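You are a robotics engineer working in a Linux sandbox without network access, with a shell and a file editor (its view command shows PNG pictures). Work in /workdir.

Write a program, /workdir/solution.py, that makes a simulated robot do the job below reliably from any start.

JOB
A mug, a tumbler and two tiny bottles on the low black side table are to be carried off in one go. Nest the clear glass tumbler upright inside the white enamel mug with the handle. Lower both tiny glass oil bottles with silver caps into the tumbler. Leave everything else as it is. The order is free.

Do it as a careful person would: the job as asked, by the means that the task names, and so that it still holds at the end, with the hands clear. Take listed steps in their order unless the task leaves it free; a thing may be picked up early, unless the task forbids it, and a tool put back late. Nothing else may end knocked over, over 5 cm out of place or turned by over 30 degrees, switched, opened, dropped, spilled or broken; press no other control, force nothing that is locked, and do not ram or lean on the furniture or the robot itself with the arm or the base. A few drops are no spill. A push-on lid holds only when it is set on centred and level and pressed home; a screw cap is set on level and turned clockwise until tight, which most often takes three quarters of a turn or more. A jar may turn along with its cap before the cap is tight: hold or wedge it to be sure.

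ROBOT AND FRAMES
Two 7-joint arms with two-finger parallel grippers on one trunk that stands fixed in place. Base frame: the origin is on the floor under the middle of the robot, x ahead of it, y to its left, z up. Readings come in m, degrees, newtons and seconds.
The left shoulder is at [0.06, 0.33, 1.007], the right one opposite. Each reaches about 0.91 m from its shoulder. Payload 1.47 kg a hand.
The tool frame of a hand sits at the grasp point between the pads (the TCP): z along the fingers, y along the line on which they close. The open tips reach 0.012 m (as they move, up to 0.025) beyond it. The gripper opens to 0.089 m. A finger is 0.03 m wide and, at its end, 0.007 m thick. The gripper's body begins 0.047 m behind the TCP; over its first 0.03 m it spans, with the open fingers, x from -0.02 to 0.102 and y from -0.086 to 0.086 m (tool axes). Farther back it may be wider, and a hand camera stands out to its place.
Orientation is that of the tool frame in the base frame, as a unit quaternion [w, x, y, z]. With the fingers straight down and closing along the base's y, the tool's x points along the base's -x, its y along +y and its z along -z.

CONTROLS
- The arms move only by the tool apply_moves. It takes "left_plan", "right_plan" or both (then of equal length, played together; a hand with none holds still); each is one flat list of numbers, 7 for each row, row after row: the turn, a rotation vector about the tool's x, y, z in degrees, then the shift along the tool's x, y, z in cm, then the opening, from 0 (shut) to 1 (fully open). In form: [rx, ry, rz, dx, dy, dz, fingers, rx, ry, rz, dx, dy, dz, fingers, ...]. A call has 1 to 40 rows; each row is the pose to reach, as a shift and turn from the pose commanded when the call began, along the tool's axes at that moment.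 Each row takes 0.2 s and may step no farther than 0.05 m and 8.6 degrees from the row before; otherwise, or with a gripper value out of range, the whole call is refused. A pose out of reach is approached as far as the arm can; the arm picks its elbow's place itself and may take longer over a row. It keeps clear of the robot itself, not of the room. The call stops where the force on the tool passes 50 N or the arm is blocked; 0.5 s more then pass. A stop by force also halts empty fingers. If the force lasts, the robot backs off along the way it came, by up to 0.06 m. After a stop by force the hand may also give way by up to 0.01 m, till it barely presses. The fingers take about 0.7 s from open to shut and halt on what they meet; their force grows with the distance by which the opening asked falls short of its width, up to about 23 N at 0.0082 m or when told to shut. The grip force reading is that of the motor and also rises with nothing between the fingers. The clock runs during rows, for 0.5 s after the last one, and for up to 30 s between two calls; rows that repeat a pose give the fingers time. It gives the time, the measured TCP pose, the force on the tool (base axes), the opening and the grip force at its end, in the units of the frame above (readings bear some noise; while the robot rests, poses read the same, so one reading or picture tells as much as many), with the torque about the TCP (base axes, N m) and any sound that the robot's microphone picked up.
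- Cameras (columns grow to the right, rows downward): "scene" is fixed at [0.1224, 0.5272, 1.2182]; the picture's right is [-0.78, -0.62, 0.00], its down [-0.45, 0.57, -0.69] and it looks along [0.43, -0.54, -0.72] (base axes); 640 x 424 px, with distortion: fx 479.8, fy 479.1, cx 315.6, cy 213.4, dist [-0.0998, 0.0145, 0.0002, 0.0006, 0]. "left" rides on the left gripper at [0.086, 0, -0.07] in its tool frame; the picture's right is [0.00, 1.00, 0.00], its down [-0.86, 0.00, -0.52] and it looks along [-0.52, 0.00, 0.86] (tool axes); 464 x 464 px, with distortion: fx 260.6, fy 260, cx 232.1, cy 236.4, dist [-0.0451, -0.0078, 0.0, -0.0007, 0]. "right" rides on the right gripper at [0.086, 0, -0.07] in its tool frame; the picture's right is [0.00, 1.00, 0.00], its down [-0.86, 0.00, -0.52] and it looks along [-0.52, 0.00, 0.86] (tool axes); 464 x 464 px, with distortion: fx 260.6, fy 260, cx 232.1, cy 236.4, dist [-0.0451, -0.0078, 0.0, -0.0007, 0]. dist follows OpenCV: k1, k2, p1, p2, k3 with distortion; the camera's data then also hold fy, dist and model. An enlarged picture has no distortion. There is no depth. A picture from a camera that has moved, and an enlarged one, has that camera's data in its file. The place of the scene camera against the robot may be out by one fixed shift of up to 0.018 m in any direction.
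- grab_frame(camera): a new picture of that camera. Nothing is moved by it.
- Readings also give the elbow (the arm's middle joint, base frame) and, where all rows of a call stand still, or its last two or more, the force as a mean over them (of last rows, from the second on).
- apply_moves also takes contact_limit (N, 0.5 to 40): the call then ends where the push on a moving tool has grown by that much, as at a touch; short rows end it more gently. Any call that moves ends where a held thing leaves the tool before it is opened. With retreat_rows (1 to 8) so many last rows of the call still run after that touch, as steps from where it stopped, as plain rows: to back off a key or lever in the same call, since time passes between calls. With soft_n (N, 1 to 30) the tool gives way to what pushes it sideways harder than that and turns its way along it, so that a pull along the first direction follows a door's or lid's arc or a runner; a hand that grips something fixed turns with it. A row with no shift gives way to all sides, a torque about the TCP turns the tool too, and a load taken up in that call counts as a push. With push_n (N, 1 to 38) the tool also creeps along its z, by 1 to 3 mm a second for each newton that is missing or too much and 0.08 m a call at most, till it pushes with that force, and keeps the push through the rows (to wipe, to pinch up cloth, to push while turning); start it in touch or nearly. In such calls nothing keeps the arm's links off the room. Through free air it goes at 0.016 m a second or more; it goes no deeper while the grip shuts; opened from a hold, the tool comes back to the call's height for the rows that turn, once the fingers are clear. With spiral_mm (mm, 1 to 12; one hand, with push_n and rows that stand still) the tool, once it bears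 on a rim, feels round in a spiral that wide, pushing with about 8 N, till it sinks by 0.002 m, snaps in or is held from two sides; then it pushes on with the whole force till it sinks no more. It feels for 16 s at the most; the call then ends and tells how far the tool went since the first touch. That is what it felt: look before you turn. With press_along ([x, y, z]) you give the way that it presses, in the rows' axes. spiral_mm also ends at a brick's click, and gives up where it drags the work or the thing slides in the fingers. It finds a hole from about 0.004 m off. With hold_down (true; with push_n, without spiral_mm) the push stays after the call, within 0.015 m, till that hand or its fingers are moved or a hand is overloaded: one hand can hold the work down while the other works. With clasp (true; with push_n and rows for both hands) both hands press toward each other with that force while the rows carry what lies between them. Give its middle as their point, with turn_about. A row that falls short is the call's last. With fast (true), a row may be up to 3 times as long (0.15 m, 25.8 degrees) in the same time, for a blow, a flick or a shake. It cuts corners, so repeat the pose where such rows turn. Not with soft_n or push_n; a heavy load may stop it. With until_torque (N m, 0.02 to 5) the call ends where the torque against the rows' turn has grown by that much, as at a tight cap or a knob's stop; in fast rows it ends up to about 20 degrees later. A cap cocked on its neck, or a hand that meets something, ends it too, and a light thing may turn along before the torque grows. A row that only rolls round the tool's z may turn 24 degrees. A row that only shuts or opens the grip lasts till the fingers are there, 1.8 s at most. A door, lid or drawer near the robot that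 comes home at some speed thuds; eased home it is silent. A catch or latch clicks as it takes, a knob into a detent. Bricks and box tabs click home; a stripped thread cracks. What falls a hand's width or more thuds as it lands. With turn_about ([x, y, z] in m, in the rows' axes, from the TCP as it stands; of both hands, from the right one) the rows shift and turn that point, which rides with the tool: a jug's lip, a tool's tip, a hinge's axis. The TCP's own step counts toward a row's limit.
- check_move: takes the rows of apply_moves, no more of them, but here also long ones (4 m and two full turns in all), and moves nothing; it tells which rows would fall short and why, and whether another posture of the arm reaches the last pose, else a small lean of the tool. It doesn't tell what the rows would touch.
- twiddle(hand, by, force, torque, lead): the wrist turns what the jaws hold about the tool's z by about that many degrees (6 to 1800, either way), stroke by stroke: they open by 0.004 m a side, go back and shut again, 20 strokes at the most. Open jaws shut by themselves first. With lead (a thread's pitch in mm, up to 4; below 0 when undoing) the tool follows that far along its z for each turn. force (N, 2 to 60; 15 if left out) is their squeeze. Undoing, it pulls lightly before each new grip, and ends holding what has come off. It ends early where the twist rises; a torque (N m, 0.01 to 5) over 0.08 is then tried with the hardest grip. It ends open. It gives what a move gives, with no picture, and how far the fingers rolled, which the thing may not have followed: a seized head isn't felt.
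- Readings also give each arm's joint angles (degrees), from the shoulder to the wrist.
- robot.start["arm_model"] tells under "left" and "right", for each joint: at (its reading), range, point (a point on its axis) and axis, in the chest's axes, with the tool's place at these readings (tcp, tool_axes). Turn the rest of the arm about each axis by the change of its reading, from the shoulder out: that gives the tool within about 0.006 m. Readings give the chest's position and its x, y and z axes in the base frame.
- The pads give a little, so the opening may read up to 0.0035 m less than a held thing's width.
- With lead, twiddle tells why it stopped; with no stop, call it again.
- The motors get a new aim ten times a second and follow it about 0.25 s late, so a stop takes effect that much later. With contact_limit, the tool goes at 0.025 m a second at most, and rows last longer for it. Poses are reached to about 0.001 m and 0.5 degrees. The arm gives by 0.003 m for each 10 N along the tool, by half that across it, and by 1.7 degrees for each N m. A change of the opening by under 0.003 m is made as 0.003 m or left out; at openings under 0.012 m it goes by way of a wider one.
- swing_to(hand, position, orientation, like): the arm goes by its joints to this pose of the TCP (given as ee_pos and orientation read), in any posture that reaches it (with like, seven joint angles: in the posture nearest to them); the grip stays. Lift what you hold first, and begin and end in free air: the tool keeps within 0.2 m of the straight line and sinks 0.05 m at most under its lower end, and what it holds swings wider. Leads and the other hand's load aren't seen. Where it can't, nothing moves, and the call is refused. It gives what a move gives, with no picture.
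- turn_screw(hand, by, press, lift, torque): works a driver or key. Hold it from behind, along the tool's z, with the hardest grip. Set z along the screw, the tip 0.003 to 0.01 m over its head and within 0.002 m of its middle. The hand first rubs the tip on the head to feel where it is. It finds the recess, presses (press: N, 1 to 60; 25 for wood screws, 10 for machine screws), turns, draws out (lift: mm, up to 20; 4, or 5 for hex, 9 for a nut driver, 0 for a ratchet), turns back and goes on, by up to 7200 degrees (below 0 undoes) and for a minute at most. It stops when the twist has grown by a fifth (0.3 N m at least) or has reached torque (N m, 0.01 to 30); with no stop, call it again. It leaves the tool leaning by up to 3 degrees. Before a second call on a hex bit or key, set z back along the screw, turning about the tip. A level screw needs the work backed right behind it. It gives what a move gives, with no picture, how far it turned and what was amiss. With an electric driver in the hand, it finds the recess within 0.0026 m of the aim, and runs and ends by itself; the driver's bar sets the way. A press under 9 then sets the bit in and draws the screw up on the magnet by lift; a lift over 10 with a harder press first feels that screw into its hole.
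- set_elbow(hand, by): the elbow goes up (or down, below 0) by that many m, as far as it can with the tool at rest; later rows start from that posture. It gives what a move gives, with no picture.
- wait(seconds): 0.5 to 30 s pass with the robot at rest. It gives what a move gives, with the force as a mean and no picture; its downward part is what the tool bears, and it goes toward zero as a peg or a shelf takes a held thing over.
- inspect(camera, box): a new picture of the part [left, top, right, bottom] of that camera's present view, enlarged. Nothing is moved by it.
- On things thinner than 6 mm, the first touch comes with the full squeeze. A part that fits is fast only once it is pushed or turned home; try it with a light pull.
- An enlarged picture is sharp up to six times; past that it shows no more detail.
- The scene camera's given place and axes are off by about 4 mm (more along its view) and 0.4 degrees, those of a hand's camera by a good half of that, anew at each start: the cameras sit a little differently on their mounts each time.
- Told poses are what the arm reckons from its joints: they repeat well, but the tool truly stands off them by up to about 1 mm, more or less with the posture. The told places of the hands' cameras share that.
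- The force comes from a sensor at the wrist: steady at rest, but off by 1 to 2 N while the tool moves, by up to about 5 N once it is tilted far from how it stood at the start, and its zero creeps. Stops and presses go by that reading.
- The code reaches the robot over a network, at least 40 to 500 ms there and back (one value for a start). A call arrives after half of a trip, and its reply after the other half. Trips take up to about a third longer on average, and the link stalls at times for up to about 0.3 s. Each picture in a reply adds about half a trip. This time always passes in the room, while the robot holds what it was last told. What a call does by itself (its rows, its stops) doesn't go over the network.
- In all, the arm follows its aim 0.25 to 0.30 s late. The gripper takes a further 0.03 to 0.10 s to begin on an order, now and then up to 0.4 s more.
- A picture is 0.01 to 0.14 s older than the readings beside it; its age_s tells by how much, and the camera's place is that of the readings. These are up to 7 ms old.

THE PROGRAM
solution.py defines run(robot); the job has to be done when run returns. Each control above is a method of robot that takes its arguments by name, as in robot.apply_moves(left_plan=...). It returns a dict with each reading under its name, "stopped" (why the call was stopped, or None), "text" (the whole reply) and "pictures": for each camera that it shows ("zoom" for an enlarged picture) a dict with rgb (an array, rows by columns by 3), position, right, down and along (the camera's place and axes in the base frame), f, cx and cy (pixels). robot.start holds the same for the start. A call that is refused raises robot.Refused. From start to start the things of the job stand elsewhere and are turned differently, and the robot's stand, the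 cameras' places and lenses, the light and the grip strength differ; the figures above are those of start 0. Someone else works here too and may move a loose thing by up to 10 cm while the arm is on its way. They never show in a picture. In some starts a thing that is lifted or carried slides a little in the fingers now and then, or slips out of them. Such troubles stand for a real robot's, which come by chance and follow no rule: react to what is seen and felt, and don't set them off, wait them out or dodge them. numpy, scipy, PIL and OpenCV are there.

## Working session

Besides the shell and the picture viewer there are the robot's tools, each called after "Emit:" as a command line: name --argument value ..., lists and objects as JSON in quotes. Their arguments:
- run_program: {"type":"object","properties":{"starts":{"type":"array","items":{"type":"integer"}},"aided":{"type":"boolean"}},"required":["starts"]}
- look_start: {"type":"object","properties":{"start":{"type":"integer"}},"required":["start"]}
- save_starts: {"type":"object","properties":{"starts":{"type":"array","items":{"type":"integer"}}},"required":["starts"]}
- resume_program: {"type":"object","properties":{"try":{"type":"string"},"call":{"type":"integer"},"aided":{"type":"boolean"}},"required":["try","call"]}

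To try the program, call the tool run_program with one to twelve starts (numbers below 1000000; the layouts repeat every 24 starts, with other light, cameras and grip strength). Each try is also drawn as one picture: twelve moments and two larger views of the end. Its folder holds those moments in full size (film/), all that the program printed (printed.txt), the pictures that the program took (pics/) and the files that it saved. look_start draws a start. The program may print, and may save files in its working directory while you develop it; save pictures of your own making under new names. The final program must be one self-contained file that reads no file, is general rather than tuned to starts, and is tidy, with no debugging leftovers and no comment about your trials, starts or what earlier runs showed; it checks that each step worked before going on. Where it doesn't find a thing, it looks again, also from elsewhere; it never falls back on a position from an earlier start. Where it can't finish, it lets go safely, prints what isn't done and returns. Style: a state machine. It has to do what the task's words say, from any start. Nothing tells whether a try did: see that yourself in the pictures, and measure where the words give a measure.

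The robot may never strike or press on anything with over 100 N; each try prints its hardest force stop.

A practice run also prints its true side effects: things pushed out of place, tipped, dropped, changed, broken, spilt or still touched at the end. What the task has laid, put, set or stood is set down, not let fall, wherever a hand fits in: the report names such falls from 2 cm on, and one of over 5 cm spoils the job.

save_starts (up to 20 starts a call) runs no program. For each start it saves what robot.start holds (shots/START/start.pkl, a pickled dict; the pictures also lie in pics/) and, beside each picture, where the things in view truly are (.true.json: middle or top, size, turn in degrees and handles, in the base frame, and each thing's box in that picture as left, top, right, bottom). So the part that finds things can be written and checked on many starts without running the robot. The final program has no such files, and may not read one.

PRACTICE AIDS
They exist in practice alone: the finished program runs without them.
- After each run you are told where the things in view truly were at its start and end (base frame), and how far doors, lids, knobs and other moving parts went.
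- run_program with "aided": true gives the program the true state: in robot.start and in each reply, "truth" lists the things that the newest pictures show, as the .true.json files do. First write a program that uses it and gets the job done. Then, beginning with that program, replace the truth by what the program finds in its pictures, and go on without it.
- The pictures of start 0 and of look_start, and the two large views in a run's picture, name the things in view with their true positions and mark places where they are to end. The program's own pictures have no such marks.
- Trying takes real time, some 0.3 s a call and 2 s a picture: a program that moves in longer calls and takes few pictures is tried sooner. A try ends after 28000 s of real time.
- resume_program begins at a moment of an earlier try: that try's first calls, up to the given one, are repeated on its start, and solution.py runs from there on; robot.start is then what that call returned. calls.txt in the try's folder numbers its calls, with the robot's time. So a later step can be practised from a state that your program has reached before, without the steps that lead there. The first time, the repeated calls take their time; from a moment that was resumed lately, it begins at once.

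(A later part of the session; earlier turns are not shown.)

```bash
cd /workdir; sed -n 1127,1642p solution.py
```

```text
# ---------------------------------------------------------------- the job

ROOMY = 0.007           # a margin beyond which no better plan is looked for
SQUEEZE = 0.009         # asked under a thing's width for the full grip
TWISTS = (0, 13, 6.5, -6.5)
DEEPEST_TIPS = 0.0566   # how far the shut fingers fit into the tumbler; opened, they fit less far
OFF_MIDDLE = 0.017      # where a bottle stands in the tumbler
SKEWS = (0, 10, 20, 90, 30, 80, 40, 70, 50, 60)
MOST_SETBACKS = 14
MOST_CHOICES = 40
# Points on the table (x, y) that each hand looks at, and from which side (degrees from straight out).
SURVEY = {"left": ((0.30, 0.15, -100), (0.14, 0.14, 0), (0.20, 0.22, 100)),
          "right": ((0.35, 0.10, -100), (0.47, 0.10, 0), (0.42, 0.18, 100))}


@dataclass
class Transfer:
    """What is to be picked up, how it may be gripped and where it may go."""
    thing: Thing
    grasps: list            # tool poses
    width: float            # of the part that is gripped
    opening: float          # of the fingers while they close in and draw back
    carry_height: float     # of the thing's foot
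    aims: object            # tool axes -> [(place for the thing's foot, merit of that place)]
    finish: object          # the state that sets it down
    into: tuple = ()        # what it goes into, and what else is in there
    likings: object = 0.0   # added to the merits of the grasps
    # Filled in by planning:
    margin: float = -np.inf  # the least room that the plan leaves
    hand: Hand = None
    posture: np.ndarray = None
    grasp: Pose = None
    way: list = None        # from the lifted grasp to over the aim


@dataclass
class Load:
    """What a hand holds, its foot in the tool's frame and the opening on it."""
    thing: Thing
    offset: np.ndarray
    opening: float


class Job:
    """The state machine. Each state is a method that returns the next state, or None at the end."""

    def __init__(self, robot):
        readings = dict(robot.start)
        self.hands = [Hand(name, robot, readings) for name in ("left", "right")]
        self.things = the_things()
        self.mug, self.tumbler, self.tall, self.short = self.things[:4]
        self.room = Room(None, self.things)
        self.planner = Planner(self.room)
        self.sight = Sight(self.hands, self.room)
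        self.transfer = None
        self.resting = set()
        self.setbacks = self.choices = 0

    def run(self):
        state = self.orient
        while state:
            try:
                state = state()
            except Trouble as trouble:
                print(f"{state.__name__}: {trouble}")
                self.setbacks += 1
                state = self.recover if self.setbacks < MOST_SETBACKS else self.give_up

    @property
    def hand(self):
        """The hand that does the present transfer."""
        return self.transfer.hand

    # ------------------------------------------------------------ states: looking and choosing

    def orient(self):
        views = []
        for hand in self.hands:
            hand.move(Pose(at_height(hand.pose.p, 0.96), hand.pose.R))
            views.append(hand.wide_view())
            rolled = hand.joints
            rolled[6] -= np.copysign(np.radians((160, 110, 60)[self.setbacks % 3]), rolled[6])
            hand.swing(rolled)
            views.append(hand.wide_view())
        self.sight.find_table(views)
        return self.survey

    def survey(self):
        views = []
        for hand in self.hands[::-1]:
            self.use(hand)
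            hand.set_fingers(FULL_OPEN)
            for x, y, side in SURVEY[hand.name][::1 if hand.joints[6] < 0 else -1]:
                self.go_to_viewpoint(hand, self.room.on_table(x, y), side + (0, 0, 35, -35)[self.setbacks % 4])
                views.append(hand.wide_view())
        self.sight.find_things(views)
        return self.check if self.sight.nested() else self.choose

    def choose(self):
        """Take up the first transfer that leaves enough room, else the one that leaves the most."""
        self.choices += 1
        if self.choices > MOST_CHOICES:
            return self.give_up
        planned = []
        for transfer in self.transfers():
            planned.append(self.plan(transfer))
            if transfer.margin > LEAST_GAP:
                break
        if not planned:
            return self.check
        best = max(planned, key=lambda transfer: transfer.margin)
        if best.hand is None:
            raise Trouble(f"no hand can take the {best.thing.name} to where it belongs")
        self.transfer = best
        return self.approach

    def check(self):
        """The two rims show apart from aside; the bottles in the tumbler show from straight above."""
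        hand = self.go_to_look(self.tumbler.top, slant=33)
        self.confirm(hand, self.mug)
        if not self.sight.confirm(hand, self.tumbler):
            self.tumbler.foot = None
            raise Trouble("the tumbler is not seen in the mug")
        self.sight.look_into(self.go_to_look(self.tumbler.top))
        return self.search if self.waiting() else self.leave

    def search(self):
        """Look from close above at each place where a missing bottle may lie."""
        while self.sight.guesses:
            bottle, place = self.sight.guesses.pop(0)
            if bottle.foot is None and self.room.space(place, self.sight.bottles) > 0:
                self.sight.look_for_lying(self.go_to_look(place), bottle, place)
        if all(bottle.foot is None for bottle in self.waiting()):
            raise Trouble(f"the {self.waiting()[0].name} is not seen")
        return self.choose

    def leave(self):
        for hand in self.hands:
            self.rest(hand)
        print("The tumbler is nested in the mug and both bottles are in the tumbler.")
        return None

    # ------------------------------------------------------------ states: one transfer

    def approach(self):
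        transfer, hand, thing = self.transfer, self.hand, self.transfer.thing
        self.use(hand)
        self.swing(hand, transfer.posture)
        hand.asked = transfer.opening
        hand.move(transfer.grasp.backed(LOOK_BACK))
        foot, axis = thing.foot, thing.axis
        self.confirm(hand, thing)
        if flat_distance(thing.foot, foot) > 0.005 or thing.axis @ axis < 0.985:
            return self.choose
        transfer.grasp = transfer.grasp.shifted(thing.foot - foot)
        return self.grip

    def grip(self):
        transfer, hand, thing = self.transfer, self.hand, self.transfer.thing
        hand.settle(transfer.grasp.backed(LOOK_BACK - 0.01))
        if hand.feel(transfer.grasp, 0.005, 4.0):
            raise Trouble(f"the fingers met something on their way to the {thing.name}")
        hand.settle(transfer.grasp)
        hand.set_fingers(transfer.width - SQUEEZE)
        widest = transfer.opening - 0.007 if thing.lying else transfer.width + 0.002
        if not transfer.width - 0.0045 < hand.opening < widest:
            raise Trouble(f"the fingers did not close on the {thing.name} as they should")
        hand.load = Load(thing, hand.pose.to_local(thing.foot), hand.opening)
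        hand.move(Pose(at_height(transfer.grasp.p, transfer.way[0].p[2]), transfer.grasp.R), 0.012)
        return self.carry

    def carry(self):
        transfer, hand = self.transfer, self.hand
        hand.travel(transfer.way[1:])
        hand.move(transfer.way[-1])
        return transfer.finish if self.aim_confirmed() else self.seek

    def seek(self):
        """The mug is not where it was: look for it from here, then from where the load was taken."""
        transfer, hand = self.transfer, self.hand
        self.setbacks += 1
        for way in (transfer.way[-1:], transfer.way[::-1]):
            hand.travel(way)
            if self.setbacks < MOST_SETBACKS and self.sight.find_mug_again(hand):
                onward = self.route(hand, transfer, way[-1], hand.joints, hand.load.offset)[0]
                if onward:
                    hand.travel(onward)
                    transfer.way = transfer.way[:len(transfer.way) + 1 - len(way)] + onward
                    if self.aim_confirmed():
                        return transfer.finish
                    break
        raise Trouble("the mug is not where it was")

    def enter(self):
        """A tumbler that rubs on the mug's wall may catch on it; a small stir centres the mug round it."""
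        self.sight.follow_slide(self.hand)
        hand, mouth = self.hand, self.placing(self.mug.top - 0.010 * UP)
        hand.settle(mouth.shifted(0.014 * UP))
        if not hand.feel(mouth, 0.003, 4.0):
            for sense in (1, -1, 1):
                hand.settle(mouth)
                hand.travel([mouth.shifted(0.002 * heading(sense * yaw)) for yaw in range(0, 390, 30)] + [mouth])
                if not hand.creep(mouth.p[2] - 0.009):
                    return self.seat
        raise Trouble("the tumbler does not go into the mug")

    def seat(self):
        """Neither the tumbler nor the mug is quite round, so the tumbler sinks deepest at some turns only."""
        hand, foot = self.hand, self.mug.foot + NESTED_FOOT * UP
        turns = [self.placing(foot, twist).R for twist in TWISTS]
        free, heights = [hand.weigh()], []

        def over_seat(R, rise=WEDGE + 0.005):
            return Pose(foot + rise * UP - R @ hand.load.offset, R)

        def sinks(R, near):
            """Whether the tumbler, turned so, comes this near to its seat; if not, it is drawn up again."""
            hand.settle(over_seat(R))
            hand.creep(over_seat(R, 0.004).p[2], free)
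            self.sight.follow_slide(hand)
            heights.append(hand.pose.to_base(hand.load.offset)[2] - foot[2])
            if heights[-1] > near:
                hand.move(hand.pose.shifted(0.004 * UP))
                for _ in range(10):     # the mug may cling to the tumbler for a moment
                    if hand.weigh() > np.median(free) - LIGHT_TOUCH:
                        break
                hand.move(over_seat(R))
            return heights[-1] <= near

        self.sight.follow_slide(hand)
        if hand.feel(over_seat(turns[0]), 0.003, 4.0) or not (
                any(sinks(R, 0.007) for R in turns)
                or sinks(turns[np.argmin(heights)], 0.014 + 0.002 * self.setbacks)):
            raise Trouble("the tumbler does not sink to its seat")
        hand.follow(poses_between(hand.pose, hand.pose.shifted(-0.010 * UP), 0.001, 2), contact_limit=5.0)
        self.let_go(FULL_OPEN)
        self.confirm(hand, self.tumbler)
        self.confirm(hand, self.mug)
        return self.choose

    def stand(self):
        self.set_down()
        self.confirm(self.hand, self.transfer.thing)
        return self.choose

    def lower(self):
        transfer, hand = self.transfer, self.hand
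        floor = self.placing(transfer.aims(hand.pose.R)[0][0])
        deepest = self.tumbler.top[2] - DEEPEST_TIPS + 0.6 * transfer.width + tip_reach(hand.opening)
        hand.settle(Pose(at_height(floor.p, hand.pose.p[2]), floor.R))
        if not hand.feel(Pose(at_height(floor.p, max(floor.p[2] + 0.006, deepest)), floor.R), 0.003, 3.0):
            hand.creep(max(floor.p[2] - 0.005, deepest))
        self.let_go(transfer.width + 0.005)
        hand.asked = FULL_OPEN
        hand.move(hand.pose.backed(0.05))
        return self.check

    # ------------------------------------------------------------ states: after a setback

    def recover(self):
        if self.room.table is None:
            return self.orient
        self.clear_hand()
        return self.survey

    def give_up(self):
        try:
            self.clear_hand()
            for hand in self.hands if self.room.table else ():
                self.rest(hand)
        except Trouble as trouble:
            print(f"give_up: {trouble}")
        undone = ["nesting the tumbler in the mug"] * (not self.sight.nested())
        undone += [f"lowering the {bottle.name} into the tumbler" for bottle in self.waiting()]
        print("Not done:", "; ".join(undone) or "the last check")
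        return None

    def clear_hand(self):
        """Break off the transfer: put back what is held, open the fingers and draw back."""
        if self.transfer is None:
            return
        transfer, hand = self.transfer, self.hand
        if hand.load:
            hand.move(Pose(at_height(hand.pose.p, transfer.way[0].p[2]), hand.pose.R), 0.005)
            here = np.argmin([flat_distance(pose.p, hand.pose.p) + 0.002 * angle_between(pose.R, hand.pose.R)
                              for pose in transfer.way])
            hand.move(transfer.way[here])
            hand.travel(transfer.way[here::-1])
            self.set_down()
        elif hand.asked < transfer.width + 0.001:
            hand.set_fingers(transfer.opening)
            hand.move(hand.pose.backed(LOOK_BACK), 0.01)
        self.transfer = None

    # ------------------------------------------------------------ what is where

    def waiting(self):
        """The bottles that are not in the tumbler yet."""
        return [bottle for bottle in (self.tall, self.short) if not bottle.within(self.tumbler, 0.035)]

    def confirm(self, hand, thing):
        if not self.sight.confirm(hand, thing):
            raise Trouble(f"the {thing.name} is not where it was")

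    def aim_confirmed(self):
        """Whether the vessels that the load goes into are where they were."""
        return all(self.sight.confirm(self.hand, vessel) for vessel in (self.mug, self.tumbler)
                   if vessel in self.transfer.into)

    def nearest_hand(self, point):
        return min(self.hands, key=lambda hand: flat_distance(hand.arm.shoulder, point))

    # ------------------------------------------------------------ the transfers

    def transfers(self):
        """The transfers that would take the job further, the most welcome first."""
        if not self.sight.nested():
            yield self.nesting()
            return
        for bottle in sorted(self.waiting(), key=lambda bottle: bottle.lying):
            if bottle.foot is not None:
                yield self.lowering(bottle)
                spots = self.free_spots(bottle)
                for skew in SKEWS if bottle.lying else (0,):
                    yield self.fetching(bottle, spots, skew)

    def nesting(self):
        """The transfer of the tumbler, taken by its outside, into the mug."""
        slants = list(itertools.product(range(0, 360, 10), (0, -12, 12)))
        tips = self.tumbler.top - GRIP_DEPTH * UP
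        grasps = [Pose(tips, tool_axes(*slant)).backed(tip_reach(0.079)) for slant in slants]
        return Transfer(self.tumbler, grasps, 0.080, FULL_OPEN, self.mug.top[2] + GRIP_DEPTH,
                        lambda R: [(self.mug.foot + NESTED_FOOT * UP, 0.0)], self.enter, (self.mug,),
                        np.array([-0.003 * bool(tilt) for _, tilt in slants]))

    def fetching(self, bottle, spots, skew):
        """The transfer of a bottle, taken by its body with slanted fingers, to a free spot.
        A lying one is taken `skew` degrees off square, which asks for a wider opening."""
        if bottle.lying:
            yaws = bearing(bottle.axis) + np.add.outer([skew, -skew], [0, 180]).ravel()
            grasps = [Pose(bottle.foot + (0.003 + 0.013 * np.sin(np.radians(tilt))) * UP, tool_axes(yaw, tilt))
                      .backed(tip_reach(0.024)) for yaw in yaws for tilt in range(0, 56, 11)]
        else:
            grasps = [Pose(bottle.foot + bottle.body_grip * UP, tool_axes(yaw, tilt)).backed(tip_reach(0.024) - 0.008)
                      for yaw in range(0, 360, 5) for tilt in (35, 45, 55)]
        opening = heading(skew) @ [0.024, bottle.length, 0] + 0.009
        return Transfer(bottle, grasps, 0.024, opening, TABLE_TOP + 0.012, lambda R: spots, self.stand)

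    def lowering(self, bottle):
        """The transfer of a bottle, taken from above, to one side of the tumbler, clear of the other bottle."""
        if bottle.lying:
            yaws = bearing(bottle.axis) + np.array([0, 180])
            tips, width, off_middle = 0.006, 0.024, 0.026 - bottle.length / 2
        else:
            yaws = np.arange(0, 360, 15)
            tips, width, off_middle = bottle.cap_grip, 0.016, OFF_MIDDLE
        other = self.tall if bottle is self.short else self.short
        side = 1 if bottle is self.short else -1
        second = other not in self.waiting()

        def astray(yaw):
            """By how many degrees a tool at this yaw misses the side that the other bottle leaves free."""
            free = bearing(side * (self.tumbler.foot - other.foot)) if second else yaw
            return np.abs((yaw - free + 180) % 360 - 180)

        def aims(R):
            yaw = bearing(R[:, 0])
            return [(self.tumbler.foot + GLASS_FLOOR * UP + side * off_middle * heading(yaw), -6e-4 * astray(yaw))]

        tcp = bottle.foot + (tips + tip_reach(width)) * UP
        grasps = [Pose(tcp - 0.4 * side * off_middle * heading(yaw), tool_axes(yaw)) for yaw in yaws]
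        return Transfer(bottle, grasps, width, 0.034, self.tumbler.top[2] + 0.012, aims, self.lower,
                        (self.tumbler, self.mug) + (other,) * second, -6e-4 * np.maximum(astray(yaws) - 75, 0))

    def free_spots(self, bottle):
        """Bare places on the table that the hand which reaches the tumbler can reach from above."""
        spots = np.array([self.room.on_table(x, y) for x in np.arange(0.05, 0.5, 0.025)
                          for y in np.arange(0.055, 0.2, 0.025)])
        space = np.minimum(self.sight.bare_around(spots), self.room.space(spots, self.things) - 0.015)
        spots, space = spots[space > 0.025], space[space > 0.025]
        hand = self.nearest_hand(self.tumbler.foot)
        poses = [Pose(spot + 0.047 * UP, tool_axes(yaw)) for spot in spots for yaw in range(0, 360, 30)]
        merit = self.planner.approaches(hand, poses, hand_spheres(0.034), (bottle,))[0].reshape(len(spots), -1).max(1)
        liking = merit + 0.2 * np.minimum(space, 0.05) + 0.1 * np.minimum(self.room.from_edge(spots), 0.1)
        return [(spots[k], liking[k]) for k in np.flatnonzero(merit > ROOMY + 0.004)]

    def route(self, hand, transfer, start, joints, offset):
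        """The level way from the lifted pose to over the best aim, and the least margin on it."""
        thing = transfer.thing
        finals, wishes = [], []
        for spin in range(-SPINS, SPINS + 1, 15):
            R = turn(UP, spin) @ start.R
            for foot, wish in transfer.aims(R):
                finals.append(Pose(foot - R @ offset, R))
                wishes.append(wish)
        merits = wishes + self.planner.approaches(hand, finals, hand_spheres(transfer.opening),
                                                  (thing, *transfer.into), joints[2])[0]
        possible = np.flatnonzero(merits > -np.inf)
        if not len(possible):
            return None, -np.inf
        goals = [Pose(at_height(finals[k].p, start.p[2]), finals[k].R) for k in possible]
        held = Pose(thing.foot - start.R @ offset, start.R).to_local(thing.sphere_centres())
        shape = np.vstack([hand_spheres(transfer.width), np.column_stack([held, np.full(len(held), HELD_SPHERE)])])
        load = Load(thing, offset, transfer.width)
        return self.planner.level_way(hand, start, joints, goals, merits[possible], shape, load)

    def plan(self, transfer):
        """Settle on the hand and the grasp that leave the most room over the whole transfer."""
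        thing, options = transfer.thing, []
        for hand, swivel in itertools.product(self.hands, (0.0, 0.4, -0.4, 0.75, -0.75)):
            merit, joints = self.planner.approaches(hand, transfer.grasps, hand_spheres(transfer.opening),
                                                    (thing,), swivel)
            liking = transfer.likings - 0.0005 * np.abs(joints - hand.joints).max(1) - 0.004 * abs(swivel)
            options += [(merit[k] + liking[k], merit[k], hand, transfer.grasps[k], joints[k])
                        for k in np.argsort(-merit - liking)[:3] if merit[k] > -np.inf]
        for _, merit, hand, grasp, joints in sorted(options, key=lambda option: -option[0]):
            if merit > transfer.margin + 0.002:
                lifted = grasp.shifted((transfer.carry_height - thing.foot[2]) * UP)
                there, reached = hand.arm.solve(lifted.p[None], lifted.R[None], joints[None])
                if reached[0]:
                    way, margin = self.route(hand, transfer, lifted, there[0], grasp.to_local(thing.foot))
                    if min(merit, margin) > transfer.margin:
                        transfer.margin, transfer.way = min(merit, margin), [lifted, *way]
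                        transfer.hand, transfer.grasp, transfer.posture = hand, grasp, joints
            if transfer.margin > ROOMY:
                break
        return transfer

    # ------------------------------------------------------------ moving the empty hand

    def swing(self, hand, joints):
        other = self.hands[hand is self.hands[0]]
        shape = hand_spheres(hand.opening)
        if self.planner.gaps(hand, hand.joints[None], shape)[0] < SWING_GAP:
            ends, gap = self.planner.ways_out(hand, hand.joints[None], shape)
            if gap[0] > -np.inf:
                hand.move(hand.arm.pose(ends[0]))
        way = self.planner.swing_way(hand, joints, other)
        if way is None:
            raise Trouble(f"no clear way for the {hand.name} arm")
        self.resting.discard(hand)
        for goal in way:
            start = hand.joints
            if np.abs(goal - start).max() > 0.02:
                pieces = int(np.abs(goal - start)[:6].max() / np.radians(60)) + 1
                for k in range(1, pieces + 1):
                    hand.swing(start + (goal - start) * k / pieces)

    def swing_to_best(self, hand, poses, wishes):
        p, R = np.array([pose.p for pose in poses]), np.array([pose.R for pose in poses])
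        joints, gap = self.planner.postures(hand, p, R, hand_spheres(FULL_OPEN))
        merit = np.where(gap > SWING_GAP, np.minimum(gap, 2 * SWING_GAP) + wishes, -np.inf)
        if not np.isfinite(merit.max()):
            raise Trouble(f"the {hand.name} hand finds no free pose")
        self.swing(hand, joints[merit.argmax()])

    def rest(self, hand):
        if hand not in self.resting:
            wish = 0 if hand.name == "left" else -30
            yaws = wish + np.arange(-45, 46, 15)
            poses = [Pose(at_height(hand.arm.shoulder + 0.31 * heading(yaw), 0.95), tool_axes(yaw)) for yaw in yaws]
            self.swing_to_best(hand, poses, -1e-5 * np.abs(yaws - wish))
            self.resting.add(hand)

    def use(self, hand):
        """Get the other hand out of the way."""
        self.rest(self.hands[hand is self.hands[0]])

    def go_to_viewpoint(self, hand, target, side):
        """Look down on a point, with the camera turned by about `side` from straight out."""
        poses, wishes = [], []
        for off, tilt, distance in itertools.product(range(-60, 61, 15), (10, 20, 30, 40, 50), (0.38, 0.44, 0.5)):
            R = tool_axes(bearing(target - hand.arm.shoulder) + side + off, tilt)
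            poses.append(Pose(target - R @ (hand.camera.p + distance * hand.camera.R[:, 2]), R))
            wishes.append(-2e-4 * (abs(off) + abs(tilt - 25)) - 0.1 * distance)
        self.swing_to_best(hand, poses, np.array(wishes))

    def go_to_look(self, target, slant=0):
        """Bring the nearer hand's camera close over a point, `slant` degrees aside. Returns that hand."""
        hand = self.nearest_hand(target)
        self.use(hand)
        poses, wishes = [], []
        for yaw, tilt, distance in itertools.product(range(0, 360, 15), range(0, 35 - slant, 15), (0.2, 0.3, 0.4)):
            R = tool_axes(yaw, tilt)
            eye = target - distance * tool_axes(yaw, -slant)[:, 2]
            poses.append(Pose(eye - R @ hand.camera.p, R))
            wishes.append(-1e-4 * angle_between(R, hand.pose.R) - 0.3 * distance)
        self.swing_to_best(hand, poses, np.array(wishes))
        return hand

    # ------------------------------------------------------------ setting down

    def placing(self, foot, twist=0.0):
        """The tool's pose that brings the load's foot to this place, with the load upright."""
        grasp, hand = self.transfer.grasp, self.hand
        R = turn(UP, bearing((hand.pose.R @ grasp.R.T)[:, 0]) + twist) @ grasp.R
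        return Pose(foot - R @ hand.load.offset, R)

    def set_down(self):
        """Stand the load on the table right under the hand."""
        hand = self.hand
        down = self.placing(at_height(hand.pose.to_base(hand.load.offset), TABLE_TOP))
        if not (hand.feel(down.shifted(0.004 * UP), 0.003, 4.0) or hand.creep(down.p[2] - 0.006)):
            print(f"the {hand.load.thing.name} is let go without a touch")
        self.let_go(self.transfer.opening)

    def let_go(self, opening):
        hand = self.hand
        hand.load.thing.foot = hand.pose.to_base(hand.load.offset)
        hand.load = None
        hand.set_fingers(opening)
        hand.move(hand.pose.backed(LOOK_BACK), 0.01)


def run(robot):
    Job(robot).run()
```

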